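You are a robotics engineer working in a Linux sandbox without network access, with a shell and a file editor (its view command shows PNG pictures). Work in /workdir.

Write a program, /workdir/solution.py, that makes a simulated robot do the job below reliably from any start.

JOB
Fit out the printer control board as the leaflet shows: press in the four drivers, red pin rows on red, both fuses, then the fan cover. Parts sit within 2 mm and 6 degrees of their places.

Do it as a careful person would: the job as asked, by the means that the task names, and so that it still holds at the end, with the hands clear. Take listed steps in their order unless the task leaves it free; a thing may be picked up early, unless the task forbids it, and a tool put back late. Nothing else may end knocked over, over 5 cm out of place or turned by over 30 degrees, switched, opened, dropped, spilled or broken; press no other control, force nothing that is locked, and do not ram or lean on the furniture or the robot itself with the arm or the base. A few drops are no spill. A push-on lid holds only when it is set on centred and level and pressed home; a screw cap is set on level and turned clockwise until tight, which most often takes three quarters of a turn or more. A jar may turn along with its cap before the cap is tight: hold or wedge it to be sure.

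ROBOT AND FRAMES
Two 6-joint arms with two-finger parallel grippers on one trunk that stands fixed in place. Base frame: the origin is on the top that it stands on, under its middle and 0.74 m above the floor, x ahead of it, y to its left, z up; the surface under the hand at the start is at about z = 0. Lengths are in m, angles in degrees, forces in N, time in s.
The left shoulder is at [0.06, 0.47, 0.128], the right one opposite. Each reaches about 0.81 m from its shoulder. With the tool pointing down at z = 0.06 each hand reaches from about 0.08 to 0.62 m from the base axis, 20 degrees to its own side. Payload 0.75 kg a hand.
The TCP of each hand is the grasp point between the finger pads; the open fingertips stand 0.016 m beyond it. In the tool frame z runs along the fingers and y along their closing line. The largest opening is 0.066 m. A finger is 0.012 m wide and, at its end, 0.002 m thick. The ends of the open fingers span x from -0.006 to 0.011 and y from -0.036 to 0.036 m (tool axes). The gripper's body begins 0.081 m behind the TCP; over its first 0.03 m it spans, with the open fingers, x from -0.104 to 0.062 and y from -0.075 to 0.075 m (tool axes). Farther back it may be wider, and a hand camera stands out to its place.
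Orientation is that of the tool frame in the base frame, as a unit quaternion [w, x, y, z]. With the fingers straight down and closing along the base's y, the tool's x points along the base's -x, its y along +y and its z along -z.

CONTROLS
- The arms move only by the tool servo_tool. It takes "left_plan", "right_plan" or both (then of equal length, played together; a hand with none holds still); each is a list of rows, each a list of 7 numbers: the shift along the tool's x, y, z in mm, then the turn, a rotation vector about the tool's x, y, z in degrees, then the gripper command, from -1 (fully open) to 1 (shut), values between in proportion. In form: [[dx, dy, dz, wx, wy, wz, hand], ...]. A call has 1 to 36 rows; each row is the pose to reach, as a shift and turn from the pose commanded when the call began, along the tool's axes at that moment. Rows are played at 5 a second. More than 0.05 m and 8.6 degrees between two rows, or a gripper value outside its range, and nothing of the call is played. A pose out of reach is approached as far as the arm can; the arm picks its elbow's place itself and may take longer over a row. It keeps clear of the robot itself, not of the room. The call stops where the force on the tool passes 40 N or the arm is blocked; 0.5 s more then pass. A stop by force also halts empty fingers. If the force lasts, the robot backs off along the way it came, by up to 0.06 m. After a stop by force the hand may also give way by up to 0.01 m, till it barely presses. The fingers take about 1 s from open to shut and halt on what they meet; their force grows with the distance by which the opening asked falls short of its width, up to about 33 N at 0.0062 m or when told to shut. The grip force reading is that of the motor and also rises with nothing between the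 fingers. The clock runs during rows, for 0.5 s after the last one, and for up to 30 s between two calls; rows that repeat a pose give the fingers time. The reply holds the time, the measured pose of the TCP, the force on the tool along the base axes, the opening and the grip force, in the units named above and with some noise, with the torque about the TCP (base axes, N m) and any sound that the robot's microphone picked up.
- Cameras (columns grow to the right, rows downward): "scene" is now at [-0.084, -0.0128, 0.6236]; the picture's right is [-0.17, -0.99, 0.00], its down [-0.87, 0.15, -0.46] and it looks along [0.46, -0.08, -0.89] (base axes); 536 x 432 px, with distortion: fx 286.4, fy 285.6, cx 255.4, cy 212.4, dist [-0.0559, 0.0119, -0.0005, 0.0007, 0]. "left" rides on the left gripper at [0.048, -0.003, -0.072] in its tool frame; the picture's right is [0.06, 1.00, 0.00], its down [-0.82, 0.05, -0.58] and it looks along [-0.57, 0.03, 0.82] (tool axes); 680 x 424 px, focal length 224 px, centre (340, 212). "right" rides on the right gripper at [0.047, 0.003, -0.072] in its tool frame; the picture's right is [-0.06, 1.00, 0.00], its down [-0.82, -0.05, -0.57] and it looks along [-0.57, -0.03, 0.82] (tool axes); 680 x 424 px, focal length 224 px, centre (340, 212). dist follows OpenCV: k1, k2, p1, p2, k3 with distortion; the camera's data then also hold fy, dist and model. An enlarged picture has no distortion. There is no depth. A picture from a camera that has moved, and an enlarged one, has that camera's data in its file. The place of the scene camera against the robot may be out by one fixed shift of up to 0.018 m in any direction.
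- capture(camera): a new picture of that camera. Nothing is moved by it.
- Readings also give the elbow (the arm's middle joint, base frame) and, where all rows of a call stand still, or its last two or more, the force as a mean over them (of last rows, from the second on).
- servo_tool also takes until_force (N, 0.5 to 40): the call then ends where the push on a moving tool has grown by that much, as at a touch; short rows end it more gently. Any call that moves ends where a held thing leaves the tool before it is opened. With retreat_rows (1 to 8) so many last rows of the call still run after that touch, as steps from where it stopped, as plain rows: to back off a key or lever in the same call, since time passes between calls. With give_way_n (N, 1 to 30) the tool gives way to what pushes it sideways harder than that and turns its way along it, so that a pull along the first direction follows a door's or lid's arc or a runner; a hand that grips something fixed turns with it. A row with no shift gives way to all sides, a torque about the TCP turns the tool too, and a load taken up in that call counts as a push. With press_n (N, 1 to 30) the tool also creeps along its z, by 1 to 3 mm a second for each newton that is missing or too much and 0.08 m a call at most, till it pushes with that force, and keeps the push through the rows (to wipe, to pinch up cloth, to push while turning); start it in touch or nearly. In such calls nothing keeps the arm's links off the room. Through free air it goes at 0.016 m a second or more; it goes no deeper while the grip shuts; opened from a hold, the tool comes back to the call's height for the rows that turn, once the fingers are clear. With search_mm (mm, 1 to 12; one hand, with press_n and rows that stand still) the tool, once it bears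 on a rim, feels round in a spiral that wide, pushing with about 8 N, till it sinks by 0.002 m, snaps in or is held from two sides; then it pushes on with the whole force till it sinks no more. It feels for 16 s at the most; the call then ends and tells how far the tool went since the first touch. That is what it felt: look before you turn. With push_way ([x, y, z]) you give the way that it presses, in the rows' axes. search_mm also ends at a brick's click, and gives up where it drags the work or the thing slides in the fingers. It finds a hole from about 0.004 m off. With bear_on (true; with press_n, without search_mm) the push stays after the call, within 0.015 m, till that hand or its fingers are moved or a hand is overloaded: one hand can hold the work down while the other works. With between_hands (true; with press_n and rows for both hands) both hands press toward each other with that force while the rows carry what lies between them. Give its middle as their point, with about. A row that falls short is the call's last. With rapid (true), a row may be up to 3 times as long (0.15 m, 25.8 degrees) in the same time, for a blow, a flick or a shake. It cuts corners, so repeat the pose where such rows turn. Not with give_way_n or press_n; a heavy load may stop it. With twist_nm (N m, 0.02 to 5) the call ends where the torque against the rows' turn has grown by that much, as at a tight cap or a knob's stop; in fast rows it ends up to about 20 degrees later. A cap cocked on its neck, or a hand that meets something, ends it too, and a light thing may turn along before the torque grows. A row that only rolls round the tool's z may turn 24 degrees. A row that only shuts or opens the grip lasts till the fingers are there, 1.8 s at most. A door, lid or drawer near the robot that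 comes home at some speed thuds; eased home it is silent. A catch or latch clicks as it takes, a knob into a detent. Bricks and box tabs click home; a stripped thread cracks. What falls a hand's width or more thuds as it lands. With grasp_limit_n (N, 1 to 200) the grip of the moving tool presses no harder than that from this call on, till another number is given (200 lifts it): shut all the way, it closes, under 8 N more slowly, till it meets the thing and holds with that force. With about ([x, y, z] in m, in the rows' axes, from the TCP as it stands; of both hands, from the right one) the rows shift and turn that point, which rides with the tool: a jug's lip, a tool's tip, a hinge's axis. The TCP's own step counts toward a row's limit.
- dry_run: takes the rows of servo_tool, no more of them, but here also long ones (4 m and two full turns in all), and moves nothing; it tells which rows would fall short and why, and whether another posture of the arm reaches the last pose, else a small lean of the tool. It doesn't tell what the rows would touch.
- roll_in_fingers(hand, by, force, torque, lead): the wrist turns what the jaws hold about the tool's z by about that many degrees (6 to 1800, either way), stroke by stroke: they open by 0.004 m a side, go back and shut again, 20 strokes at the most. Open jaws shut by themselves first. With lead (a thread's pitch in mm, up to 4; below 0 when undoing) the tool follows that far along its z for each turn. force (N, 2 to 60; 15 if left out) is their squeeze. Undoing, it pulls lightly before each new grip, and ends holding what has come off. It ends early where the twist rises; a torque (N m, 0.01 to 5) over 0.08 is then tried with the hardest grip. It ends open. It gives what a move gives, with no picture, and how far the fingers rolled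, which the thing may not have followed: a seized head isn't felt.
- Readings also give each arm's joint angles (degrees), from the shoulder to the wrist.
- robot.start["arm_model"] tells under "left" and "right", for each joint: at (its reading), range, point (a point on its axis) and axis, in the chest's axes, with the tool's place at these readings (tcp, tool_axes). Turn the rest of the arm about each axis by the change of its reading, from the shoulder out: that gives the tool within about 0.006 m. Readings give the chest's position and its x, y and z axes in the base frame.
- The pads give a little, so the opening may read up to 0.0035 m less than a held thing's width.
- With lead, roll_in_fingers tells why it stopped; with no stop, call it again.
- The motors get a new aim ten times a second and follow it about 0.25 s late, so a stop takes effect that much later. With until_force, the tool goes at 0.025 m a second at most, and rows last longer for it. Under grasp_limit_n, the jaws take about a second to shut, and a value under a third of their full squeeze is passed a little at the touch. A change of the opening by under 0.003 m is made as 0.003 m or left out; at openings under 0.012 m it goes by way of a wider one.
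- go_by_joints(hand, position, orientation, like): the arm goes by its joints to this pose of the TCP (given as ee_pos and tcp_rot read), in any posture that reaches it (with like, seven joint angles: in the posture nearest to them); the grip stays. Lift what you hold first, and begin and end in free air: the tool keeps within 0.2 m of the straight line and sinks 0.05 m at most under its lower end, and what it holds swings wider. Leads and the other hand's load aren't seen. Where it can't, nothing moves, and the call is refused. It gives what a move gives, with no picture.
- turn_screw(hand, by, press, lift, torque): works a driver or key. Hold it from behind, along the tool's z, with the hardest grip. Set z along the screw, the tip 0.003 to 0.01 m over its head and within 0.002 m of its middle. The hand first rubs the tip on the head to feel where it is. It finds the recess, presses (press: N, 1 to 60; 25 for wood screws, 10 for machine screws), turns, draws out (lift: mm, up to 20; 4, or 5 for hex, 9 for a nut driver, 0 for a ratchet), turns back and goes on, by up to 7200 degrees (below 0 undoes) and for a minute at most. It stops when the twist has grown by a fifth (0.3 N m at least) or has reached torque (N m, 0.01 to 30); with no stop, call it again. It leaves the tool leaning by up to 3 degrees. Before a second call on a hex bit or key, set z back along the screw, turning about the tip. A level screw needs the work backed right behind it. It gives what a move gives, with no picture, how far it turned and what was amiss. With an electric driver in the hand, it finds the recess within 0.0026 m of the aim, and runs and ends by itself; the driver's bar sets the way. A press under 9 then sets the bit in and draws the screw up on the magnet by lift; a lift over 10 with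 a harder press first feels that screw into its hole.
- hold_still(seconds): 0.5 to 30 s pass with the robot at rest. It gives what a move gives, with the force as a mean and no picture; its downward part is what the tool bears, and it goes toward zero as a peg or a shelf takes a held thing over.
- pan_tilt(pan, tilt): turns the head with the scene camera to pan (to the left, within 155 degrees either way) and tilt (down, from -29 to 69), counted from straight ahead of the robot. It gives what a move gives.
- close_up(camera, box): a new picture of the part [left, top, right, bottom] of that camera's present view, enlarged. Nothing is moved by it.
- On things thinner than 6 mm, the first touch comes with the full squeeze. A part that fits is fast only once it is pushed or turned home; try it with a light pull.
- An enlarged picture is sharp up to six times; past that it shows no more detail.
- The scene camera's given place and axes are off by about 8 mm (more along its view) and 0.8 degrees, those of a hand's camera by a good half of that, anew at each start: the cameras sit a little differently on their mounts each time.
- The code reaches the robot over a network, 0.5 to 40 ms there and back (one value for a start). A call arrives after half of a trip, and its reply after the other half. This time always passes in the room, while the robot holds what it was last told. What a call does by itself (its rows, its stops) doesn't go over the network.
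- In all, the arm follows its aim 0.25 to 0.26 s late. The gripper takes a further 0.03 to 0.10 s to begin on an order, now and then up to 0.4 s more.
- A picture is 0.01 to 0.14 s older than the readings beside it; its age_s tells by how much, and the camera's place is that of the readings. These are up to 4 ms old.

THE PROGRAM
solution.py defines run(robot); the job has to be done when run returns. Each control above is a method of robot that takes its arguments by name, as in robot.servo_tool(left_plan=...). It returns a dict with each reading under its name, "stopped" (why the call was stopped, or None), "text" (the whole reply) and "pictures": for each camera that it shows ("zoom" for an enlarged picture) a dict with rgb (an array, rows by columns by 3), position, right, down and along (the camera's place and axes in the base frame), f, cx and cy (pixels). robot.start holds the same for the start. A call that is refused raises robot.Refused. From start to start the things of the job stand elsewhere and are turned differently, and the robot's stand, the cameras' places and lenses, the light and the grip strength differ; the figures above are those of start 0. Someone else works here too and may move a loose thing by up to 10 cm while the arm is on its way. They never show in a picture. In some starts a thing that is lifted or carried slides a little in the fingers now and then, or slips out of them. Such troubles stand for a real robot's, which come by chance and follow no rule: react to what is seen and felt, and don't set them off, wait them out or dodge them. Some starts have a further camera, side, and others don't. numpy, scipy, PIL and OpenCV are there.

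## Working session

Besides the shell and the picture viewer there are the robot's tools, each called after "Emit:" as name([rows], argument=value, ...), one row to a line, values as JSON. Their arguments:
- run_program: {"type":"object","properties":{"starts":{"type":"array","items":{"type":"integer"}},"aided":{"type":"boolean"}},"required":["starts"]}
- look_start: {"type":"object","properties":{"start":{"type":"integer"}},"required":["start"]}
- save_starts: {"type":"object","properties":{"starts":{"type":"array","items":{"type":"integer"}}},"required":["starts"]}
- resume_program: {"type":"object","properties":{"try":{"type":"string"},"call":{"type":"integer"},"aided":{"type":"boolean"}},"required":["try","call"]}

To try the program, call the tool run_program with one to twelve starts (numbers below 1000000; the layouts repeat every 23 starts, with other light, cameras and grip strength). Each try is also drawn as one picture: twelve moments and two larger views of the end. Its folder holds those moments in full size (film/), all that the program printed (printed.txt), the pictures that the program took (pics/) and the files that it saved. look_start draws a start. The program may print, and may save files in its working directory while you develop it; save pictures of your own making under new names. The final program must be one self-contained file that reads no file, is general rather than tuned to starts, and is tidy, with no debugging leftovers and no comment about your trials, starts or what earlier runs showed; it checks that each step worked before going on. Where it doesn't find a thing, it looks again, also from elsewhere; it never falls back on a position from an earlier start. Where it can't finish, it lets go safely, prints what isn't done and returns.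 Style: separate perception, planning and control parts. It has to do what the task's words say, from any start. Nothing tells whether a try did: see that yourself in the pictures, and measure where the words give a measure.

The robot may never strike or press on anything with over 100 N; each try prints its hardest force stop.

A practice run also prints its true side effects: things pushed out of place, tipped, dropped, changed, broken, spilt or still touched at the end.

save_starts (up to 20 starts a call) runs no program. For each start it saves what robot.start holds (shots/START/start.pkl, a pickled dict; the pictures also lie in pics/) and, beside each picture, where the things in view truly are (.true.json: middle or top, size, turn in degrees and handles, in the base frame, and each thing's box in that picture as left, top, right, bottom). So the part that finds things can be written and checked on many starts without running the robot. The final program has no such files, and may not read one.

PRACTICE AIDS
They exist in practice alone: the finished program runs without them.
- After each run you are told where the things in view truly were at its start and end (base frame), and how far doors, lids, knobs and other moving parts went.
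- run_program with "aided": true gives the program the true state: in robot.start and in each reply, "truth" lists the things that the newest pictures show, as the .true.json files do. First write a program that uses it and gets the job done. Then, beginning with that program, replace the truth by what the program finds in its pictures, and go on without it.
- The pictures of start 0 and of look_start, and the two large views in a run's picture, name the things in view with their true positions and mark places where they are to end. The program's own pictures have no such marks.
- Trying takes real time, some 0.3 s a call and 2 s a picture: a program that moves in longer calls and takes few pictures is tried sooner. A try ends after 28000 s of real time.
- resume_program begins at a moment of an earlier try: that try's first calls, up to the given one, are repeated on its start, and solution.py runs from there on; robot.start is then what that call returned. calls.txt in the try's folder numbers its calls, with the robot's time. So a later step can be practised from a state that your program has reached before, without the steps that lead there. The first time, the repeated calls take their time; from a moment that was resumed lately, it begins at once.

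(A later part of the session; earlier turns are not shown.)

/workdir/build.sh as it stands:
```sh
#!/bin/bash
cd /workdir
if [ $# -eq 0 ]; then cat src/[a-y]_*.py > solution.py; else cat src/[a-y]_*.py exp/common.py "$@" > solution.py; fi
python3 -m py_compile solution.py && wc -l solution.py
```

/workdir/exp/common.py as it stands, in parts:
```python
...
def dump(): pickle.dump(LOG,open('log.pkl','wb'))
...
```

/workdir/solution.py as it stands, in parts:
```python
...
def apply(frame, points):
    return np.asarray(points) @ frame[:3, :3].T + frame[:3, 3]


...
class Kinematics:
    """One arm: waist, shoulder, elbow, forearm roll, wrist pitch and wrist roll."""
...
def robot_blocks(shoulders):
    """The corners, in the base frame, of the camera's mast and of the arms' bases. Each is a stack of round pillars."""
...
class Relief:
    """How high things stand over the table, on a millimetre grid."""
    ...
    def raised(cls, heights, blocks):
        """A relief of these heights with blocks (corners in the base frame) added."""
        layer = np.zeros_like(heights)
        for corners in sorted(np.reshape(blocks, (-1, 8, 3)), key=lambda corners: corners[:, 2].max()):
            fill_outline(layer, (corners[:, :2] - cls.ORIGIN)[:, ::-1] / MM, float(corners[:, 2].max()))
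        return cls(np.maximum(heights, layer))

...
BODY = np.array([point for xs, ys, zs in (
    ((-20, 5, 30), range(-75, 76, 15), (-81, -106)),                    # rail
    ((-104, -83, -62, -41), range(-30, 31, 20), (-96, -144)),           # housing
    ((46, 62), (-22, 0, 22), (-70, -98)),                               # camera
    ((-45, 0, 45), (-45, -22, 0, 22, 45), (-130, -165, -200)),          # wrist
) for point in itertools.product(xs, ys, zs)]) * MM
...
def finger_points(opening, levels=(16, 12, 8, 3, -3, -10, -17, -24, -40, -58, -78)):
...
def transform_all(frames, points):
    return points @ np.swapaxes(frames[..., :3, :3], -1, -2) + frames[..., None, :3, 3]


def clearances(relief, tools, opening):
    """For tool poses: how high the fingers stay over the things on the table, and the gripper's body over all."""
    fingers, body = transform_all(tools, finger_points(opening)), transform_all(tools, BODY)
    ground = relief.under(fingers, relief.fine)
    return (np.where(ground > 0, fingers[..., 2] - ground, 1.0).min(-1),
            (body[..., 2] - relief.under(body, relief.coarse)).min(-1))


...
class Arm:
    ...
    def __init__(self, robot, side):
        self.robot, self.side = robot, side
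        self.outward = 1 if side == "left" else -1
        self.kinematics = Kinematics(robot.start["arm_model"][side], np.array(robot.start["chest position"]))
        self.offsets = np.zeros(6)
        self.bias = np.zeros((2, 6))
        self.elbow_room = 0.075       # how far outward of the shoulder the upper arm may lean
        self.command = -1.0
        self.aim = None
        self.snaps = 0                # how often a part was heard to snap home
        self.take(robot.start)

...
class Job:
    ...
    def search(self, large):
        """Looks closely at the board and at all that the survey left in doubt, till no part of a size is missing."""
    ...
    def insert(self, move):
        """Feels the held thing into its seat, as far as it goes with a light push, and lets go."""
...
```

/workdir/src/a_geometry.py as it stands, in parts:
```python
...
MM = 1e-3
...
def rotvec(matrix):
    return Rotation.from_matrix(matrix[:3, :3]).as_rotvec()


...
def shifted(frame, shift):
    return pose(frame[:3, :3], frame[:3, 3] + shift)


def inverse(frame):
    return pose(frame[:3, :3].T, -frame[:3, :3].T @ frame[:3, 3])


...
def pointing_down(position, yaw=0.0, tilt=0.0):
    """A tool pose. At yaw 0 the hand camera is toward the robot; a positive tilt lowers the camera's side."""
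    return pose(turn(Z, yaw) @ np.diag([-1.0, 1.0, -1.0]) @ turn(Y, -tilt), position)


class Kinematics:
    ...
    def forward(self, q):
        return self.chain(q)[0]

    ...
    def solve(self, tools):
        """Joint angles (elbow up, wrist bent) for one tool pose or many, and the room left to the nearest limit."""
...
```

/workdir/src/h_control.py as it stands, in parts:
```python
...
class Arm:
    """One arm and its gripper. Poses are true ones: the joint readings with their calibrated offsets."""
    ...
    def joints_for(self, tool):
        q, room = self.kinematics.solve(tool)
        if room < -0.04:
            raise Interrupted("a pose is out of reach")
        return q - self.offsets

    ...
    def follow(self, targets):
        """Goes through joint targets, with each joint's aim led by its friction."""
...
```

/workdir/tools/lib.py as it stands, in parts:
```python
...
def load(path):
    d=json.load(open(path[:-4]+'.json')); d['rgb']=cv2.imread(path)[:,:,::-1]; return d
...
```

Emit:
run_program(starts=[1])

```text
start 1: the program ran to its end; ended at 14 s after 8 calls; force stops 0; side effects: none; picture: runs/037_start1/film.png
truly, at the start (base frame, m): white motor driver middle [0.17, -0.349, 0.008], turned -122.0 degrees; white motor driver middle [0.457, -0.218, 0.008], turned -30.0 degrees; purple motor driver middle [0.35, -0.257, 0.008], turned 174.0 degrees; green motor driver middle [0.461, -0.033, 0.008], turned -70.0 degrees; red blade fuse middle [0.334, -0.126, 0.007], turned -28.0 degrees; blue blade fuse middle [0.416, -0.034, 0.002], turned -81.0 degrees; fan cover middle [0.376, 0.127, 0.024], turned -9.0 degrees; fuse holder middle [0.235, -0.198, 0.006], turned -90.0 degrees; yellow air duct middle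 [0.364, 0.231, 0.011], turned -90.0 degrees; green air duct middle [0.42, 0.241, 0.011], turned -90.0 degrees; control board leaflet middle [0.61, -0.036, 0.133], turned -94.0 degrees; fan shroud middle [0.39, 0.31, 0.023], turned -90.0 degrees; carriage front plate middle [0.27, 0.325, 0.014], turned -90.0 degrees; hot end middle [0.403, 0.375, 0.011], turned -90.0 degrees
truly, at the end (base frame, m): white motor driver middle [0.17, -0.349, 0.008], turned -122.0 degrees; white motor driver middle [0.457, -0.218, 0.008], turned -30.0 degrees; purple motor driver middle [0.35, -0.257, 0.008], turned 174.0 degrees; green motor driver middle [0.461, -0.033, 0.008], turned -70.0 degrees; red blade fuse middle [0.334, -0.126, 0.007], turned -28.0 degrees; blue blade fuse middle [0.416, -0.034, 0.002], turned -81.0 degrees; fan cover middle [0.376, 0.127, 0.024], turned -9.0 degrees; fuse holder middle [0.235, -0.198, 0.006], turned -90.0 degrees; wheel spacer middle [0.217, 0.449, 0.005], turned 90.0 degrees; wheel spacer middle [0.217, 0.493, 0.005], turned 90.0 degrees; carriage back plate middle [0.31, 0.515, 0.027], turned -90.0 degrees; carriage front plate middle [0.27, 0.325, 0.014], turned -90.0 degrees; wheel spacer middle [0.217, 0.537, 0.005], turned 90.0 degrees; hot end middle [0.403, 0.375, 0.011], turned -90.0 degrees; hot end clamp middle [0.425, 0.44, 0.013], turned -90.0 degrees; fan shroud middle [0.39, 0.31, 0.023], turned -90.0 degrees
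t_force: [-0.3, 1.4, 4.2]\nright_torque: [0.0, 0.12, 0.11]\nright_opening: 0.0659\nright_finger_force: 0.0\nright_joint angles: [33.7, -9.3, 0.0, 155.0, 51.0, 50.5, 43.8]\nright_elbow: [0.0691, -0.464, 0.4341]\nright hand out of reach, approached as far as the arm can: row 6 (row 6: the arm would meet the robot's body; short by 0.008 m and 0.0 degrees)\nright joints allow a turn about the tool's z of: [20.0, 0.0]\nchest position: [0.0001, -0.0002, 0.1282]\nchest axes: [[1.0, 0.0, 0.0], [0.0, 1.0, 0.0], [0.0, 0.0, 1.0]]\nhead pan, tilt: [-3.4, 51.1]", 't': 12.8, 'left_ee_pos': [0.2686, 0.4213, 0.1993], 'left_tcp_rot': [0.002, -0.001, 1.0, 0.0], 'left_wrist_force': [4.5, -1.8, 0.7], 'left_torque': [-0.03, 0.06, 0.03], 'left_opening': 0.0659, 'left_finger_force': 0.2, 'left_joint angles': [13.2, -27.4, 0.0, 121.8, -0.1, 85.5, 13.2], 'left_elbow': [-0.0228, 0.4901, 0.422], 'right_ee_pos': [0.1355, -0.2758, 0.0261], 'right_tcp_rot': [-0.28, 0.395, 0.862, 0.146], 'right_wrist_force': [-0.3, 1.4, 4.2], 'right_torque': [0.0, 0.12, 0.11], 'right_opening': 0.0659, 'right_finger_force': 0.0, 'right_joint angles': [33.7, -9.3, 0.0, 155.0, 51.0, 50.5, 43.8], 'right_elbow': [0.0691, -0.464, 0.4341], 'right hand out of reach, approached as far as the arm can': "row 6 (row 6: the arm would meet the robot's body; short by 0.008 m and 0.0 degrees)", "right joints allow a turn about the tool's z of": [20.0, 0.0], 'chest position': [0.0001, -0.0002, 0.1282], 'chest axes': [[1.0, 0.0, 0.0], [0.0, 1.0, 0.0], [0.0, 0.0, 1.0]], 'head pan, tilt': [-3.4, 51.1]}
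[-0.24 -2.57 -0.53 -2.13  2.01  2.94]
t: 13.5
left_ee_pos: [0.2686, 0.4214, 0.1993]
left_tcp_rot: [0.002, -0.001, 1.0, 0.0]
left_wrist_force: [4.5, -0.8, 0.5]
left_mean force: [3.72, -1.56, 0.78]
left_torque: [-0.04, 0.06, 0.0]
left_opening: 0.0659
left_finger_force: 0.1
left_joint angles: [13.2, -27.5, 0.0, 121.8, -0.1, 85.5, 13.2]
left_elbow: [-0.0228, 0.4901, 0.422]
right_ee_pos: [0.1353, -0.2759, 0.026]
right_tcp_rot: [-0.28, 0.396, 0.862, 0.147]
right_wrist_force: [0.1, 1.6, 4.3]
right_mean force: [0.4, 0.43, 4.05]
right_torque: [0.0, 0.13, 0.1]
right_opening: 0.0659
right_finger_force: 0.0
right_joint angles: [33.7, -9.3, 0.0, 155.1, 51.0, 50.4, 43.8]
right_elbow: [0.0691, -0.464, 0.4341]
right joints allow a turn about the tool's z of: [20.0, 0.0]
chest position: [0.0001, -0.0002, 0.1282]
chest axes: [[1.0, 0.0, 0.0], [0.0, 1.0, 0.0], [0.0, 0.0, 1.0]]
head pan, tilt: [-3.4, 51.1] [-0.23 -2.62 -0.44 -2.05  1.94  2.94]
```

```bash
cd /workdir && grep -n "dry\|would\|short" runs/037_start1/printed.txt | cut -c1-700
```

```text
26:{'stopped': None, 'text': "right hand would fall short: row 7, 8, 9 (row 7: the arm would meet the robot's body; short by 0.003 m and 0.0 degrees; no clear posture reaches the last pose from here; it does with the tool turned by [-8.0, 9.0, 9.0] degrees about the base axes)", 'right hand would fall short': "row 7, 8, 9 (row 7: the arm would meet the robot's body; short by 0.003 m and 0.0 degrees; no clear posture reaches the last pose from here; it does with the tool turned by [-8.0, 9.0, 9.0] degrees about the base axes)"}
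27:{'stopped': None, 'text': "t: 12.8\nleft_ee_pos: [0.2686, 0.4213, 0.1993]\nleft_tcp_rot: [0.002, -0.001, 1.0, 0.0]\nleft_wrist_force: [4.5, -1.8, 0.7]\nleft_torque: [-0.03, 0.06, 0.03]\nleft_opening: 0.0659\nleft_finger_force: 0.2\nleft_joint angles: [13.2, -27.4, 0.0, 121.8, -0.1, 85.5, 13.2]\nleft_elbow: [-0.0228, 0.4901, 0.422]\nright_ee_pos: [0.1355, -0.2758, 0.0261]\nright_tcp_rot: [-0.28, 0.395, 0.862, 0.146]\nright_wrist_force: [-0.3, 1.4, 4.2]\nright_torque: [0.0, 0.12, 0.11]\nright_opening: 0.0659\nright_finger_force: 0.0\nright_joint angles: [33.7, -9.3, 0.0, 155.0, 51.0, 50.5, 43.8]\nright_elbow: [0.0691, -0.464, 0.4341]\nright hand out of reach, approached as far as the arm ca
```

```bash
cd /workdir && cat > exp/dry.py <<'EOF'
def run(robot):
    arms=[Arm(robot,'right'),Arm(robot,'left')]
    rng=np.random.default_rng(int(robot.start['left_ee_pos'][0]*1e4)); out=[]
    for a in arms: a.follow([a.joints_for(pointing_down([0.27,a.outward*0.42,0.2]))])
    t0=time.time()
    for arm,count in zip(arms,(700,400)):
        arm.follow([arm.joints_for(pointing_down([0.27,arm.outward*0.25,0.2]))])
        origin=inverse(arm.kinematics.forward(arm.aim)); n=0
        while n<count:
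            if rng.random()<0.5: x,y=rng.uniform(0.08,0.3),arm.outward*rng.uniform(0.22,0.46)
            else: x,y=rng.uniform(0.06,0.2),arm.outward*rng.uniform(-0.22,0.2)
            T=pointing_down([x,y,0.012],rng.uniform(0,360),rng.uniform(-58,58))
            (q,room),(qh,rh)=arm.kinematics.solve(T),arm.kinematics.solve(shifted(T,Z*0.12))
            if min(room,rh)<0.09 or abs(q[3])>2 or np.abs(q-qh).max()>1.2: continue
            tools=[arm.kinematics.forward(v) for v in np.linspace(arm.aim,qh,13)[1:]]+[shifted(T,Z*h) for h in np.arange(0.11,-0.001,-0.01)]
            rows=[]
            for S in tools:
                s=origin@S; rows.append([*(s[:3,3]/MM).tolist(),*np.degrees(rotvec(s)).tolist(),-1])
            try: text=robot.dry_run(**{arm.side+'_plan':rows})['text']
            except robot.Refused as e: text='REFUSED '+str(e)
            out.append((arm.side,T,q,text)); n+=1
        arm.follow([arm.joints_for(pointing_down([0.27,arm.outward*0.42,0.2]))])
        pickle.dump(out,open('dry.pkl','wb'))
    print(time.time()-t0)
EOF
./build.sh exp/dry.py
```

```text
2071 solution.py
```

Emit:
run_program(starts=[1])

```text
start 1: the program ran to its end; ended at 27 s after 1108 calls; force stops 0; side effects: none; picture: runs/038_start1/film.png
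truly, at the start (base frame, m): white motor driver middle [0.17, -0.349, 0.008], turned -122.0 degrees; white motor driver middle [0.457, -0.218, 0.008], turned -30.0 degrees; purple motor driver middle [0.35, -0.257, 0.008], turned 174.0 degrees; green motor driver middle [0.461, -0.033, 0.008], turned -70.0 degrees; red blade fuse middle [0.334, -0.126, 0.007], turned -28.0 degrees; blue blade fuse middle [0.416, -0.034, 0.002], turned -81.0 degrees; fan cover middle [0.376, 0.127, 0.024], turned -9.0 degrees; fuse holder middle [0.235, -0.198, 0.006], turned -90.0 degrees; yellow air duct middle [0.364, 0.231, 0.011], turned -90.0 degrees; green air duct middle [0.42, 0.241, 0.011], turned -90.0 degrees; control board leaflet middle [0.61, -0.036, 0.133], turned -94.0 degrees; fan shroud middle [0.39, 0.31, 0.023], turned -90.0 degrees; carriage front plate middle [0.27, 0.325, 0.014], turned -90.0 degrees; hot end middle [0.403, 0.375, 0.011], turned -90.0 degrees
truly, at the end (base frame, m): white motor driver middle [0.17, -0.349, 0.008], turned -122.0 degrees; white motor driver middle [0.457, -0.218, 0.008], turned -30.0 degrees; purple motor driver middle [0.35, -0.257, 0.008], turned 174.0 degrees; green motor driver middle [0.461, -0.033, 0.008], turned -70.0 degrees; red blade fuse middle [0.334, -0.126, 0.007], turned -28.0 degrees; blue blade fuse middle [0.416, -0.034, 0.002], turned -81.0 degrees; fan cover middle [0.376, 0.127, 0.024], turned -9.0 degrees; wheel spacer middle [0.217, 0.449, 0.005], turned 90.0 degrees; wheel spacer middle [0.217, 0.493, 0.005], turned 90.0 degrees; carriage back plate middle [0.31, 0.515, 0.027], turned -90.0 degrees; carriage front plate middle [0.27, 0.325, 0.014], turned -90.0 degrees; wheel spacer middle [0.217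, 0.537, 0.005], turned 90.0 degrees; hot end middle [0.403, 0.375, 0.011], turned -90.0 degrees; hot end clamp middle [0.425, 0.44, 0.013], turned -90.0 degrees; fan shroud middle [0.39, 0.31, 0.023], turned -90.0 degrees; wheel spacer middle [0.217, 0.581, 0.005], turned 90.0 degrees
129.1548855304718
```

```bash
cd /workdir && cat > dev/dry.py <<'EOF'
import pickle,re,collections,sys
sys.path.insert(0,'/workdir'); import numpy as np
from solution import *
D=pickle.load(open('/workdir/runs/038_start1/dry.pkl','rb'))
c=collections.Counter(re.sub(r'[-\d.]+','#',re.sub(r'row [\d, ]+','ROW ',t))[:110] for _,_,_,t in D)
for k,v in c.most_common(15): print(v,k)
start=pickle.load(open('/workdir/shots/1/start.pkl','rb'))
K={s:Kinematics(start['arm_model'][s],np.array(start['chest position'])) for s in ('left','right')}
rel=Relief.raised(np.zeros(Relief.SIZE,np.float32),robot_blocks([K[s].shoulder for s in K]))
rows=[]
for side,T,q,t in D:
    m=re.search(r'\(row (\d+): (.*?); short by ([\d.]+)',t)
    first=int(m.group(1)) if m else 99
    f,b=clearances(rel,T,0.066)
    rows.append((side,T,q,first,m.group(2) if m else '',b,float(m.group(3)) if m else 0))
pickle.dump(rows,open('/workdir/dev/dryrows.pkl','wb'))
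print(collections.Counter((r[4],r[3]<=12,r[5]>0.003) for r in rows))
for r in rows:
    if r[3]<99 and r[5]>0.003 and r[3]>12:
        T=r[1]; w=apply(T,[0,0,-K['right'].tool])
        print(r[0][0],(T[:3,3]*1000).round(),'wrist',(w*1000).round(),'q',np.degrees(r[2]).round(),r[3],r[4][:40],round(r[5]*1000))
EOF
python3 dev/dry.py | head -90
```

```text
661 every row is in reach
205 right hand would fall short: ROW (ROW : the arm would meet the robot's body; short by # m and # degrees; no cl
94 left hand would fall short: ROW (ROW : the arm would meet the robot's body; short by # m and # degrees; no cle
77 right hand would fall short: ROW (ROW : joint # at its end (# is at the shoulder); short by # m and # degrees;
49 left hand would fall short: ROW (ROW : joint # at its end (# is at the shoulder); short by # m and # degrees; 
8 right hand would fall short: ROW (ROW : the arm would meet the robot's body; short by # m and # degrees; anoth
2 right hand would fall short: ROW (ROW : the arm is stretched; short by # m and # degrees; no clear posture rea
2 left hand would fall short: ROW (ROW : the arm is stretched; short by # m and # degrees; no clear posture reac
1 right hand would fall short: ROW (ROW : the arm is stretched; short by # m and # degrees; another posture of t
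1 left hand would fall short: ROW (ROW : the arm would meet the robot's body; short by # m and # degrees; anothe
Counter({('', False, np.True_): 542, ("the arm would meet the robot's body", False, np.False_): 167, ('', False, np.False_): 119, ('joint 6 at its end (1 is at the shoulder)', True, np.True_): 82, ("the arm would meet the robot's body", True, np.False_): 73, ("the arm would meet the robot's body", False, np.True_): 68, ('joint 6 at its end (1 is at the shoulder)', True, np.False_): 42, ('the arm is stretched', True, np.False_): 4, ('joint 5 at its end (1 is at the shoulder)', True, np.True_): 2, ('the arm is stretched', True, np.True_): 1})
r [ 186. -422.   12.] wrist [ 234. -335.  185.] q [ 38.  -2. 147. -12.  64. -14.] 16 the arm would meet the robot's body 43
r [ 125. -342.   12.] wrist [  28. -249.  159.] q [ 98.   4. 147. -27.  67. -19.] 16 the arm would meet the robot's body 12
r [ 67. -53.  12.] wrist [  26. -173.  167.] q [ 97.  12. 132. -91.  16. 111.] 19 the arm would meet the robot's body 27
r [ 127. -355.   12.] wrist [ 177. -355.  205.] q [ 45. -17. 156.  13.  52.  35.] 16 the arm would meet the robot's body 13
r [  88. -292.   12.] wrist [  84. -291.  212.] q [ 82. -15. 153.  -2.  43. 109.] 24 the arm would meet the robot's body 68
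r [ 164. -392.   12.] wrist [ 286. -486.  139.] q [  -4.    9.  147.   27.   71. -167.] 16 the arm would meet the robot's body 9
r [ 209. -449.   12.] wrist [ 203. -460.  211.] q [  4. -23. 159.   4.  42. 119.] 18 the arm would meet the robot's body 7
r [ 247. -414.   12.] wrist [ 160. -321.  166.] q [ 56.  -4. 156. -52.  52. -35.] 22 the arm would meet the robot's body 20
r [ 233. -402.   12.] wrist [ 164. -393.  199.] q [ 37. -24. 163. -30.  29.  70.] 23 the arm would meet the robot's body 31
r [ 213. -347.   12.] wrist [ 210. -435.  192.] q [  13.  -16.  159.   44.   38. -110.] 23 the arm would meet the robot's body 47
r [ 216. -426.   12.] wrist [ 250. -470.  204.] q [  -0.  -12.  152.   17.   51. -139.] 20 the arm would meet the robot's body 62
r [ 222. -413.   12.] wrist [ 231. -497.  193.] q [ -9. -12. 156.  33.  48.  50.] 20 the arm would meet the robot's body 52
r [ 160. -403.   12.] wrist [ 209. -307.  181.] q [ 48.  -1. 147.  -9.  66.  -9.] 16 the arm would meet the robot's body 37
r [ 161. -348.   12.] wrist [ 128. -275.  195.] q [ 71.  -7. 149. -19.  56. 149.] 20 the arm would meet the robot's body 52
r [ 243. -357.   12.] wrist [ 208. -408.  202.] q [ 23. -17. 157.  22.  26. 129.] 23 the arm would meet the robot's body 32
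r [ 154. -346.   12.] wrist [  96. -307.  199.] q [ 78. -15. 156. -25.  49. -50.] 17 the arm would meet the robot's body 5
r [ 197. -442.   12.] wrist [ 213. -398.  206.] q [ 25. -16. 155. -12.  51. -37.] 16 the arm would meet the robot's body 13
r [ 201. -373.   12.] wrist [ 266. -446.  186.] q [   7.   -4.  150.   29.   57. -146.] 21 the arm would meet the robot's body 42
r [ 232. -404.   12.] wrist [ 197. -297.  177.] q [ 52.  -0. 147. -33.  58. 148.] 24 the arm would meet the robot's body 35
r [ 240. -408.   12.] wrist [ 240. -480.  198.] q [ -3. -12. 154.  32.  44.  63.] 24 the arm would meet the robot's body 55
r [ 239. -347.   12.] wrist [ 191. -478.  155.] q [  -3.   -8.  166.   83.   42. -148.] 23 the arm would meet the robot's body 19
r [ 149. -357.   12.] wrist [ 232. -313.  188.] q [ 43.  -1. 144.   7.  64.   9.] 19 the arm would meet the robot's body 48
r [ 100. -297.   12.] wrist [  97. -355.  203.] q [ 72. -27. 164.   9.  27. -22.] 23 the arm would meet the robot's body 36
r [ 246. -451.   12.] wrist [ 183. -405.  196.] q [ 28. -20. 162. -39.  35. -84.] 22 the arm would meet the robot's body 35
r [ 114. -321.   12.] wrist [ 217. -328.  183.] q [ 42.  -3. 149.  25.  60.  28.] 21 the arm would meet the robot's body 41
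r [ 217. -457.   12.] wrist [ 262. -329.  158.] q [ 35.   7. 143. -25.  69. 162.] 21 the arm would meet the robot's body 21
r [ 217. -451.   12.] wrist [ 221. -491.  208.] q [  -7.  -18.  157.   16.   45. -114.] 19 the arm would meet the robot's body 10
r [ 271. -457.   12.] wrist [ 196. -363.  171.] q [ 38.  -6. 157. -57.  46. 137.] 24 the arm would meet the robot's body 30
r [ 127. -357.   12.] wrist [ 107. -269.  190.] q [ 77.  -6. 149. -13.  61. 163.] 16 the arm would meet the robot's body 47
r [ 125. -310.   12.] wrist [  85. -302.  208.] q [ 82. -17. 155. -17.  43. -75.] 24 the arm would meet the robot's body 62
r [68. 76. 12.] wrist [ 75.  76. 212.] q [ 88.  46.  60.   2.  74. -87.] 24 the arm would meet the robot's body 44
r [ 216. -407.   12.] wrist [ 227. -433.  210.] q [ 13. -17. 155.  11.  44.  71.] 20 the arm would meet the robot's body 64
r [  99. -299.   12.] wrist [  99. -299.  212.] q [  77.  -16.  154.    0.   42. -100.] 24 the arm would meet the robot's body 68
r [ 225. -342.   12.] wrist [ 218. -469.  166.] q [  1.  -7. 160.  64.  45.  40.] 22 the arm would meet the robot's body 20
r [ 172. -305.   12.] wrist [  43. -314.  165.] q [ 96.  -7. 160. -60.  48. 143.] 22 the arm would meet the robot's body 26
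r [ 119. -364.   12.] wrist [ 184. -341.  200.] q [ 46. -13. 154.  11.  57.  20.] 16 the arm would meet the robot's body 14
r [ 210. -357.   12.] wrist [ 127. -280.  176.] q [ 71.  -3. 151. -40.  55. -36.] 23 the arm would meet the robot's body 32
r [  64. -199.   12.] wrist [ 21. -90. 174.] q [ 96.  22. 112.  -9.  80. -11.] 24 the arm would meet the robot's body 18
r [ 119. -349.   12.] wrist [  71. -231.  166.] q [ 87.   5. 144. -16.  69. 167.] 17 the arm would meet the robot's body 26
r [ 172. -423.   12.] wrist [ 175. -330.  189.] q [ 51. -10. 154. -19.  59. 156.] 16 the arm would meet the robot's body 8
r [ 185. -332.   12.] wrist [ 227. -423.  185.] q [  16.  -10.  156.   42.   47. -132.] 20 the arm would meet the robot's body 42
r [103.  37.  12.] wrist [144. -98. 154.] q [  77.   25.  113.   86.   20. -108.] 24 the arm would meet the robot's body 18
r [ 217. -385.   12.] wrist [ 132. -299.  171.] q [ 67.  -4. 155. -43.  55. 146.] 19 the arm would meet the robot's body 30
r [ 122. -376.   12.] wrist [ 136. -264.  176.] q [ 70.  -0. 148.  -8.  67.  -8.] 15 the arm would meet the robot's body 32
l [ 88. 311.  12.] wrist [113. 326. 209.] q [-70. -21. 158. -13.  42. -91.] 20 the arm would meet the robot's body 4
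l [185. 410.  12.] wrist [250. 438. 199.] q [ -9. -10. 152. -13.  57. -24.] 16 the arm would meet the robot's body 65
l [182. 399.  12.] wrist [194. 321. 195.] q [-48.  -8. 150.  15.  58.  23.] 16 the arm would meet the robot's body 59
l [ 84. 305.  12.] wrist [168. 311. 193.] q [-56.  -9. 152. -27.  53. 140.] 23 the arm would meet the robot's body 49
l [147. 320.  12.] wrist [259. 411. 150.] q [-16.   4. 151. -42.  63. -23.] 18 the arm would meet the robot's body 3
l [256. 455.  12.] wrist [182. 478. 196.] q [  4. -25. 165. -24.  20.  42.] 23 the arm would meet the robot's body 27
l [238. 364.  12.] wrist [ 98. 290. 134.] q [ -78.    6.  156.   63.   59. -160.] 21 the arm would meet the robot's body 6
l [134. 340.  12.] wrist [200. 324. 200.] q [-46.  -9. 150. -12.  56. -23.] 17 the arm would meet the robot's body 67
l [155. 327.  12.] wrist [189. 330. 209.] q [-47. -13. 151. -11.  48. 135.] 22 the arm would meet the robot's body 70
l [247. 377.  12.] wrist [216. 494. 171.] q [  9.  -9. 160. -61.  43. 135.] 22 the arm would meet the robot's body 31
l [171. 392.  12.] wrist [197. 293. 183.] q [ -52.   -1.  147.   13.   64. -166.] 16 the arm would meet the robot's body 40
l [120. 362.  12.] wrist [102. 233. 163.] q [-80.   6. 144.  12.  71.  10.] 16 the arm would meet the robot's body 16
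l [125. 389.  12.] wrist [184. 318. 189.] q [-51.  -7. 152.  -0.  63.  -0.] 16 the arm would meet the robot's body 18
l [102. 301.  12.] wrist [163. 325. 201.] q [-55. -13. 154. -26.  47. 123.] 24 the arm would meet the robot's body 54
l [149. 386.  12.] wrist [113. 269. 169.] q [ -75.   -0.  150.   21.   65. -163.] 16 the arm would meet the robot's body 29
l [167. 358.  12.] wrist [174. 360. 212.] q [-44. -20. 157.  -3.  44. -57.] 17 the arm would meet the robot's body 9
l [157. 392.  12.] wrist [160. 250. 152.] q [ -66.    8.  144.   17.   72. -169.] 16 the arm would meet the robot's body 17
l [159. 418.  12.] wrist [188. 306. 175.] q [-52.  -2. 150.  15.  65.  13.] 16 the arm would meet the robot's body 30
l [103. 304.  12.] wrist [100. 342. 208.] q [-73. -25. 161.  -4.  33.  14.] 24 the arm would meet the robot's body 44
l [240. 445.  12.] wrist [226. 399. 206.] q [ -23.  -14.  153.   20.   44. -111.] 24 the arm would meet the robot's body 58
l [224. 435.  12.] wrist [245. 470. 207.] q [  0. -13. 152. -14.  48. -49.] 22 the arm would meet the robot's body 67
l [221. 439.  12.] wrist [218. 568. 165.] q [ 32.  -2. 155. -41.  58. -28.] 18 the arm would meet the robot's body 19
l [ 81. 314.  12.] wrist [-61. 261. 142.] q [-120.   10.  144.   31.   70. -163.] 20 the arm would meet the robot's body 10
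l [140. 304.  12.] wrist [221. 416. 156.] q [-18.  -2. 158. -54.  55. -28.] 19 the arm would meet the robot's body 9
```

```bash
cd /workdir && cat > dev/dry2.py <<'EOF'
import pickle,re,collections,sys
sys.path.insert(0,'/workdir'); import numpy as np
from solution import *
from scipy.optimize import minimize
rows=pickle.load(open('/workdir/dev/dryrows.pkl','rb'))
start=pickle.load(open('/workdir/shots/1/start.pkl','rb'))
K={s:Kinematics(start['arm_model'][s],np.array(start['chest position'])) for s in ('left','right')}
print(K['right'].shoulder,K['right'].tool,K['right'].upper,K['right'].fore)
Ts,ys,sh,near=[],[],[],[]
for side,T,q,first,why,b,short in rows:
    if first<=12 or (first<99 and 'body' not in why): continue
    for r in range(13,min(first,24)+1):
        if first==99 and r not in (16,20,24): continue
        Ts.append(shifted(T,Z*(0.11-0.01*(r-13)))); ys.append(r==first); sh.append(K[side].shoulder); near.append(abs(T[1,3])>0.215)
Ts,ys,sh,near=map(np.array,(Ts,ys,sh,near))
print(len(ys),ys.sum(),near.sum(),(ys&near).sum())
pickle.dump((Ts,ys,sh,near),open('/workdir/dev/dryset.pkl','wb'))
def seg(p,base,lo,hi):
    d=p-base[:,None]*[1,1,0]; z=np.clip(d[...,2],lo,hi); d=d.copy(); d[...,2]-=z; return np.linalg.norm(d,axis=-1)
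pts=np.vstack([BODY,finger_points(0.066)])
for name,m,base,hi in (('base',near,sh[near],0.128),('mast',~near,sh[~near]*0,0.8)):
    for pn,P in (('all',pts),('axis',np.array([[0,0,z] for z in np.arange(0.016,-0.2,-0.01)]))):
        d=seg(transform_all(Ts[m],P),base,0,hi).min(1)
        print(name,pn,'fail',np.percentile(d[ys[m]]*1000,[0,10,50,90,97,100]).round(),'ok',np.percentile(d[~ys[m]]*1000,[0,1,5,10,20,50]).round())
EOF
python3 dev/dry2.py
```

```text
[ 0.06 -0.47  0.13] 0.19971106629328286 0.30592159126155183 0.3000129997183455
3431 235 2167 181
base all fail [ 38.  50.  78. 102. 110. 119.] ok [ 43.  56.  69.  79.  90. 122.]
base axis fail [ 66.  94. 133. 168. 177. 185.] ok [ 66.  91. 118. 132. 150. 183.]
mast all fail [ 2.  5. 15. 31. 47. 51.] ok [ 2.  4.  9. 11. 22. 74.]
mast axis fail [  7.  30.  77. 101. 106. 119.] ok [  7.  28.  54.  67.  83. 126.]
```

```bash
cd /workdir && cat > dev/dry3.py <<'EOF'
import pickle,sys
sys.path.insert(0,'/workdir'); import numpy as np
from solution import *
Ts,ys,sh,near=pickle.load(open('/workdir/dev/dryset.pkl','rb'))
im=np.full((600,1500,3),255,np.uint8)
for k,P in enumerate(([0,0,0.016],[-0.09,0,-0.12],[0.055,0,-0.08])):
    p=transform_all(Ts,np.array([P]))[:,0]
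    for m in (~ys&near,ys&near):
        for a,s,y in zip(p[m],sh[m],ys[m]):
            cv2.circle(im,(int(k*500+np.hypot(*(a-s)[:2])*1500),int(580-a[2]*2000)),3,(0,0,255) if y else (200,160,0),-1)
cv2.imwrite('/workdir/v/a.png',im)
EOF
python3 dev/dry3.py
```

```text
(no output)
```

View /workdir/v/a.png

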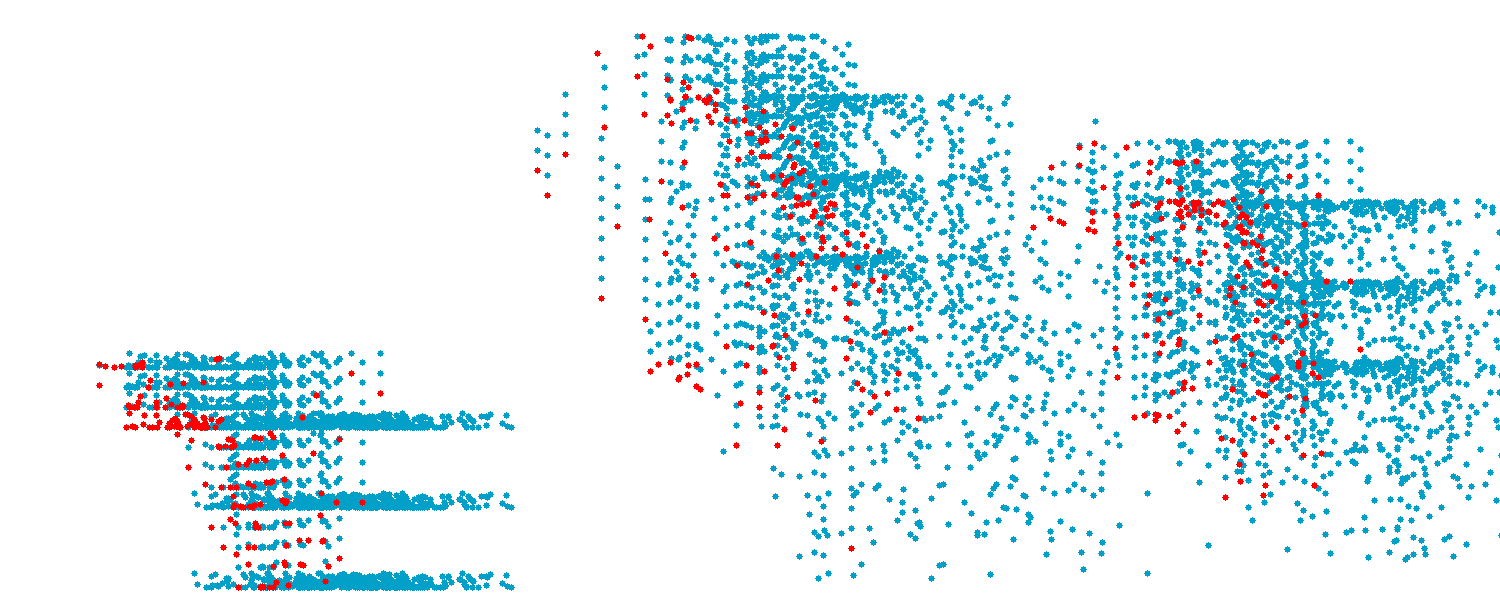

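```bash
cd /workdir && cat > dev/dry4.py <<'EOF'
import pickle,sys
sys.path.insert(0,'/workdir'); import numpy as np
from solution import *
from scipy.optimize import minimize
Ts,ys,sh,near=pickle.load(open('/workdir/dev/dryset.pkl','rb'))
pts=np.vstack([BODY,finger_points(0.066,(16,-10,-40,-78))])
P=transform_all(Ts,pts)
# carve: top view of the lowest height at which an ok pose had any point
im=np.full((700,1300,3),255,np.uint8)
for k,(m,org) in enumerate(((near,None),(~near,0))):
    R=P[m]-(sh[m]*[1,1,0])[:,None] if org is None else P[m].copy()
    R[...,1]*=-np.sign(sh[m][:,1])[:,None]
    ok=R[~ys[m]].reshape(-1,3); ok=ok[np.argsort(-ok[:,2])]
    for a in ok:
        if a[2]<0.2: cv2.circle(im,(int(k*650+300-a[1]*1500),int(500-a[0]*1500)),3,tuple(int(c) for c in cv2.applyColorMap(np.array([[int(np.clip(a[2]/0.2*255,0,255))]],np.uint8),cv2.COLORMAP_TURBO)[0,0]),-1)
    cv2.drawMarker(im,(k*650+300,500),(0,0,0)); cv2.circle(im,(k*650+300,500),150,(0,0,0),1)
cv2.imwrite('/workdir/v/a.png',im)
EOF
python3 dev/dry4.py
```

```text
Still running in the background as job /tmp/bash_jobs.1000/24c443dd9acf (pid 5768).
```

View /workdir/v/a.png

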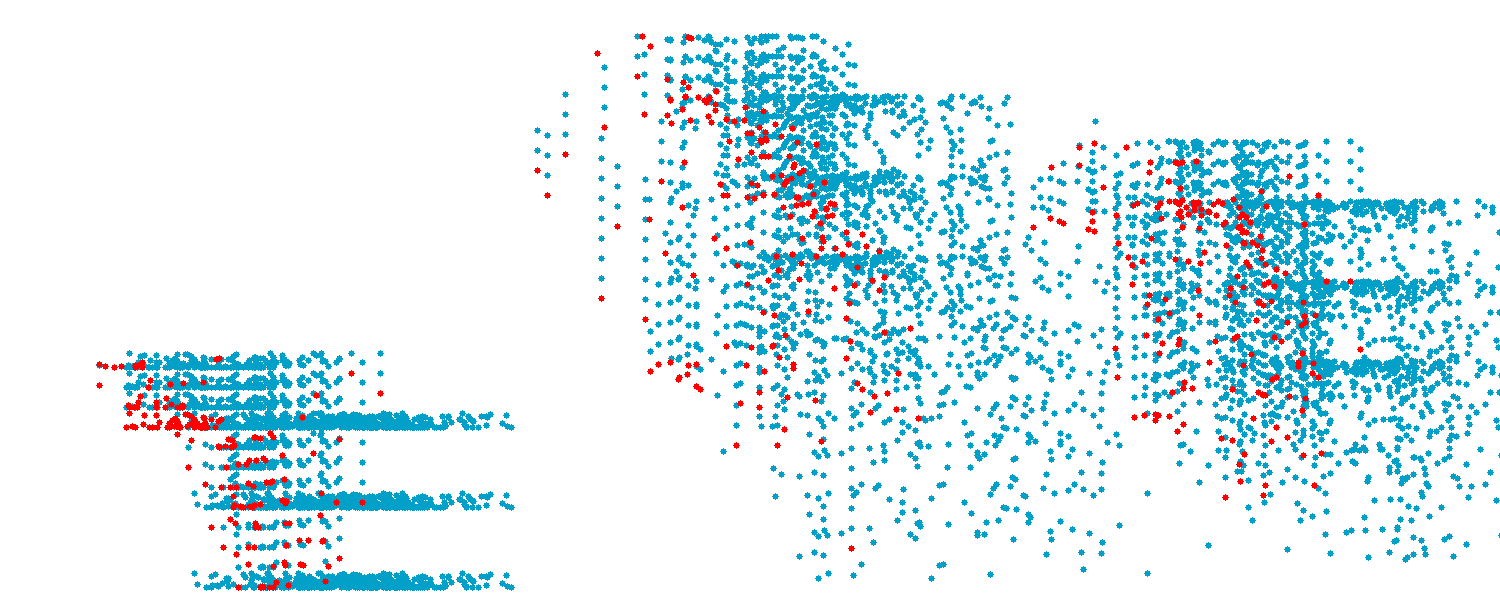

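```bash
cd /workdir && kill -- -$(cat /tmp/bash_jobs.1000/24c443dd9acf/pid); cat > dev/dry4.py <<'EOF'
import pickle,sys
sys.path.insert(0,'/workdir'); import numpy as np
from solution import *
Ts,ys,sh,near=pickle.load(open('/workdir/dev/dryset.pkl','rb'))
pts=np.vstack([BODY,finger_points(0.066,(16,-10,-40,-78))])
P=transform_all(Ts,pts); out=[]
for k,(m,org) in enumerate(((near,None),(~near,0))):
    R=P[m]-(sh[m]*[1,1,0])[:,None] if org is None else P[m].copy()
    R[...,1]*=-np.sign(sh[m][:,1])[:,None]
    ok=R[~ys[m]].reshape(-1,3)
    g=np.full((90,110),0.25); i=np.clip((60-ok[:,0]/0.005).astype(int),0,89); j=np.clip((55-ok[:,1]/0.005).astype(int),0,109)
    np.minimum.at(g,(i,j),ok[:,2])
    im=cv2.resize(cv2.applyColorMap(np.clip(g/0.25*255,0,255).astype(np.uint8),cv2.COLORMAP_TURBO),None,fx=5,fy=5,interpolation=0)
    cv2.drawMarker(im,(275,300),(255,255,255)); cv2.circle(im,(275,300),100,(255,255,255),1); out.append(im)
cv2.imwrite('/workdir/v/a.png',np.hstack(out))
EOF
timeout 100 python3 dev/dry4.py
```

```text
(no output)
```

View /workdir/v/a.png

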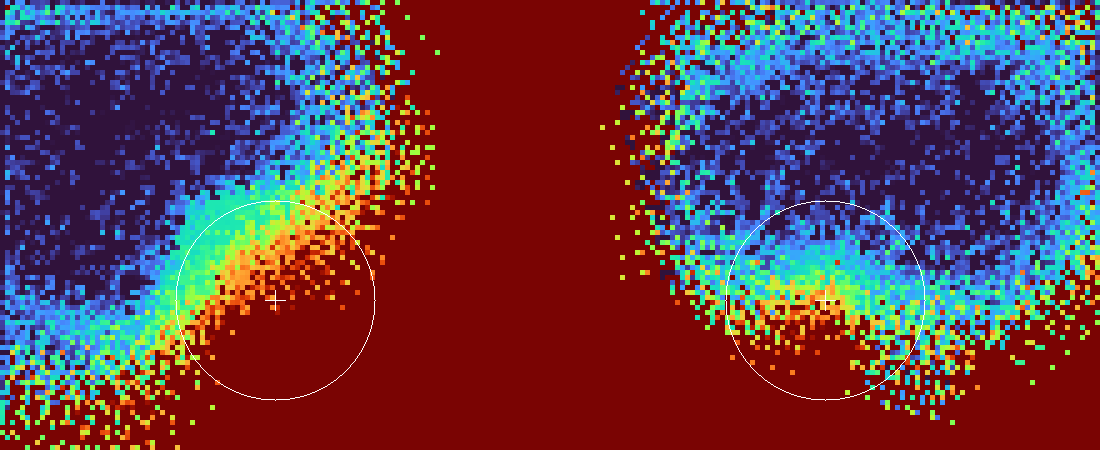

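```bash
cd /workdir && cat > dev/dry5.py <<'EOF'
import pickle,sys
sys.path.insert(0,'/workdir'); import numpy as np
from solution import *
Ts,ys,sh,near=pickle.load(open('/workdir/dev/dryset.pkl','rb'))
pts=np.vstack([BODY,finger_points(0.066,(16,-10,-40,-78))])
P=transform_all(Ts,pts)
R=P[near]-(sh[near]*[1,1,0])[:,None]; y=ys[near]
def box(R,a,h): 
    d=np.stack([np.abs(R[...,0])-a,np.abs(R[...,1])-a,R[...,2]-h],-1)
    return (np.linalg.norm(np.maximum(d,0),axis=-1)+np.minimum(d.max(-1),0))
res=[]
for a in (0.08,0.09,0.1,0.105,0.11):
  for h in (0.05,0.06,0.07,0.08,0.09):
    d=box(R,a,h).min(1); 
    errs=[(np.sum(d[y]>m)*3+np.sum(d[~y]<m),m,np.sum(d[y]>m),np.sum(d[~y]<m)) for m in np.arange(-0.01,0.05,0.002)]
    res.append((min(errs),a,h))
for r in sorted(res)[:6]: print(r)
(_,m,_,_),a,h=sorted(res)[0]; D=box(R,a,h); d=D.min(1)
print(np.percentile(d[y]*1000,[0,10,50,80,90,95,100]).round(),np.percentile(d[~y]*1000,[0,1,2,5,10]).round())
for i in np.flatnonzero(y&(d>m)):
    k=D[i].argmin(); print((Ts[near][i][:3,3]*1000).round(),round(d[i]*1000),(pts[k]*1000).round(),(R[i,k]*1000).round(),'cyl',round(np.linalg.norm(R[i,:,:2],axis=1).min()*1000))
R=P[~near]; y=ys[~near]; print('mast')
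res=[]
for a in (0.02,0.03,0.04,0.05,0.06):
  for h in (0.03,0.06,0.09,0.12,0.15,0.2,0.8):
    d=box(R,a,h).min(1); 
    errs=[(np.sum(d[y]>m)*3+np.sum(d[~y]<m),m,np.sum(d[y]>m),np.sum(d[~y]<m)) for m in np.arange(-0.02,0.05,0.002)]
    res.append((min(errs),a,h))
for r in sorted(res)[:6]: print(r)
EOF
timeout 500 python3 dev/dry5.py
```

```text
((np.int64(288), np.float64(0.019999999999999997), np.int64(62), np.int64(102)), 0.08, 0.07)
((np.int64(293), np.float64(-0.004), np.int64(58), np.int64(119)), 0.105, 0.09)
((np.int64(293), np.float64(0.027999999999999997), np.int64(52), np.int64(137)), 0.08, 0.06)
((np.int64(295), np.float64(0.014), np.int64(67), np.int64(94)), 0.09, 0.07)
((np.int64(297), np.float64(0.008000000000000002), np.int64(64), np.int64(105)), 0.09, 0.08)
((np.int64(305), np.float64(-0.004), np.int64(74), np.int64(83)), 0.1, 0.09)
[-2.  6. 16. 28. 34. 36. 45.] [ 2. 13. 15. 20. 25.]
[ 190. -405.   92.] 23 [-2. 35. 16.] [102.  43.  78.] cyl 75
[ 209. -460.   82.] 28 [ 15. -45. -10.] [102.  15.  87.] cyl 71
[ 113. -421.  112.] 26 [ -2. -33.  16.] [69. 20. 96.] cyl 43
[ 209. -454.   82.] 28 [ -7. -45. -10.] [104.   6.  84.] cyl 75
[ 112. -415.  122.] 36 [ -2. -33.  16.] [ 80.  38. 106.] cyl 38
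[  88. -292.   12.] 32 [-20. -75. -81.] [ 12. 102.  93.] cyl 103
[ 181. -355.   42.] 37 [-10. -33. -40.] [ 84. 116.  79.] cyl 34
[ 135. -356.  122.] 45 [ 9. 35. 16.] [ 40. 110. 104.] cyl 25
[ 209. -449.   72.] 28 [ -7. -45. -10.] [106.  35.  82.] cyl 78
[ 205. -452.   62.] 34 [ 15. -45. -10.] [114. -17.  71.] cyl 73
[ 135. -323.   82.] 22 [ 15. -45. -10.] [ 70. 100.  78.] cyl 49
[ 187. -364.   52.] 21 [-10. -33. -40.] [89. 91. 86.] cyl 55
[ 216. -426.   52.] 38 [ -7.  45. -10.] [118.  21.  64.] cyl 98
[ 131. -457.  122.] 37 [ -2. -33.  16.] [ 52. -14. 107.] cyl 41
[ 215. -372.   72.] 33 [ -7. -45. -10.] [113.  78.  73.] cyl 96
[ 222. -413.   52.] 35 [-10. -52. -40.] [112.  27.  84.] cyl 92
[ 232. -370.   72.] 22 [ 30.  75. -81.] [78. 38. 92.] cyl 75
[ 189. -448.   82.] 21 [ 9. 35. 16.] [99. 48. 80.] cyl 110
[ 197. -442.   92.] 22 [ 9. 35. 16.] [100.  28.  79.] cyl 77
[ 201. -373.   42.] 26 [ -7.  45. -10.] [106.  69.  54.] cyl 104
[ 125. -325.   22.] 26 [ 9. 35. 16.] [ 62. 106.  21.] cyl 110
[ 240. -408.   12.] 27 [-20. -75. -81.] [105.  14.  80.] cyl 105
[ 216. -426.   72.] 30 [ 15. -45. -10.] [109.  33.  75.] cyl 78
[ 118. -310.   42.] 23 [ 20. -52. -40.] [ 46. 102.  77.] cyl 79
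[ 135. -391.  112.] 27 [ -2. -35.  16.] [39. 82. 97.] cyl 11
[ 177. -451.  112.] 29 [-2. 35. 16.] [91. -5. 97.] cyl 35
[ 217. -457.   42.] 35 [-10. -52. -40.] [114.  49.  78.] cyl 119
[ 217. -451.   62.] 32 [ -7.  45. -10.] [112.  19.  73.] cyl 83
[ 132. -408.  122.] 36 [  9. -33.  16.] [ 41.  48. 106.] cyl 22
[ 174. -448.  102.] 25 [ -2. -35.  16.] [100.  55.  86.] cyl 8
[ 125. -310.   12.] 22 [-20.  75. -81.] [16. 93. 87.] cyl 95
[ 147. -441.  122.] 34 [ 9. 33. 16.] [ 57.  17. 104.] cyl 20
[ 216. -407.   52.] 30 [ 15. -45. -10.] [110.  58.  64.] cyl 94
[  99. -299.   12.] 28 [ 30.  75. -81.] [65. 95. 93.] cyl 99
[ 184. -432.  112.] 31 [ -2. -35.  16.] [95. 59. 97.] cyl 25
[ 147. -433.  122.] 36 [ -2. -33.  16.] [ 54.  35. 106.] cyl 14
[  91. -376.  112.] 26 [  9. -33.  16.] [ 8. 69. 96.] cyl 23
[ 163. -371.   82.] 24 [ 15. -33. -10.] [95. 63. 88.] cyl 44
[ 104. -314.   62.] 27 [-10. -52. -40.] [34. 97. 91.] cyl 74
[ 153. -457.  122.] 33 [ 9. 33. 16.] [ 60.  11. 103.] cyl 29
[ 133. -430.  122.] 34 [ 9. 33. 16.] [ 65.   8. 104.] cyl 35
[ 225. -445.   72.] 35 [-83. -30. -96.] [107. -90.  90.] cyl 80
[ 152. -366.  122.] 37 [  9. -35.  16.] [ 94.  69. 104.] cyl 36
[ 122. -376.  102.] 21 [-2. 33. 16.] [28. 91. 87.] cyl 85
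[ 88. 311.  52.] 33 [-10.  52. -40.] [  14. -106.   90.] cyl 79
[185. 410.  92.] 21 [ 9. 35. 16.] [ 98. -33.  80.] cyl 97
[154. 435. 112.] 28 [-2. 33. 16.] [ 60. -30.  98.] cyl 39
[147. 320.  72.] 24 [-10.  52. -40.] [ 82. -87.  93.] cyl 97
[103. 325.  62.] 33 [ 15. -45. -10.] [   8. -113.   69.] cyl 61
[256. 455.  22.] 26 [ 62. -22. -98.] [98. -8. 88.] cyl 72
[110. 324.  72.] 31 [ 20. -52. -40.] [ 17. -91.  99.] cyl 48
[110. 392. 122.] 36 [ -2. -33.  16.] [ 23. -59. 106.] cyl 44
[ 92. 385. 122.] 36 [-2. 33. 16.] [ 26. -52. 106.] cyl 17
[ 80. 318.  52.] 35 [ 20. -52. -40.] [ -21. -110.   88.] cyl 65
[126. 299.  52.] 31 [-62.  30. -96.] [105. -65.  87.] cyl 80
[ 90. 398. 122.] 36 [ -2. -33.  16.] [ -3. -76. 106.] cyl 19
[184. 399.  92.] 22 [ -2. -35.  16.] [101. -44.  76.] cyl 60
[224. 435.  32.] 33 [ 20.  52. -40.] [113. -17.  75.] cyl 93
[221. 439.  72.] 37 [ -7.  45. -10.] [116. -20.  75.] cyl 86
[ 81. 314.  52.] 35 [ -7.  45. -10.] [   3. -115.   64.] cyl 114
[ 94. 298.  82.] 32 [ 30.  75. -81.] [-37. -85. 102.] cyl 90
[140. 304.  62.] 30 [-10.  52. -40.] [  58. -107.   84.] cyl 87
mast
((np.int64(104), np.float64(0.025999999999999957), np.int64(23), np.int64(35)), 0.02, 0.06)
((np.int64(118), np.float64(0.01599999999999997), np.int64(29), np.int64(31)), 0.03, 0.06)
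((np.int64(121), np.float64(-0.00800000000000001), np.int64(26), np.int64(43)), 0.05, 0.09)
((np.int64(125), np.float64(-0.006000000000000012), np.int64(34), np.int64(23)), 0.04, 0.09)
((np.int64(127), np.float64(0.003999999999999979), np.int64(28), np.int64(43)), 0.03, 0.09)
((np.int64(128), np.float64(-0.016000000000000004), np.int64(31), np.int64(35)), 0.06, 0.09)
```

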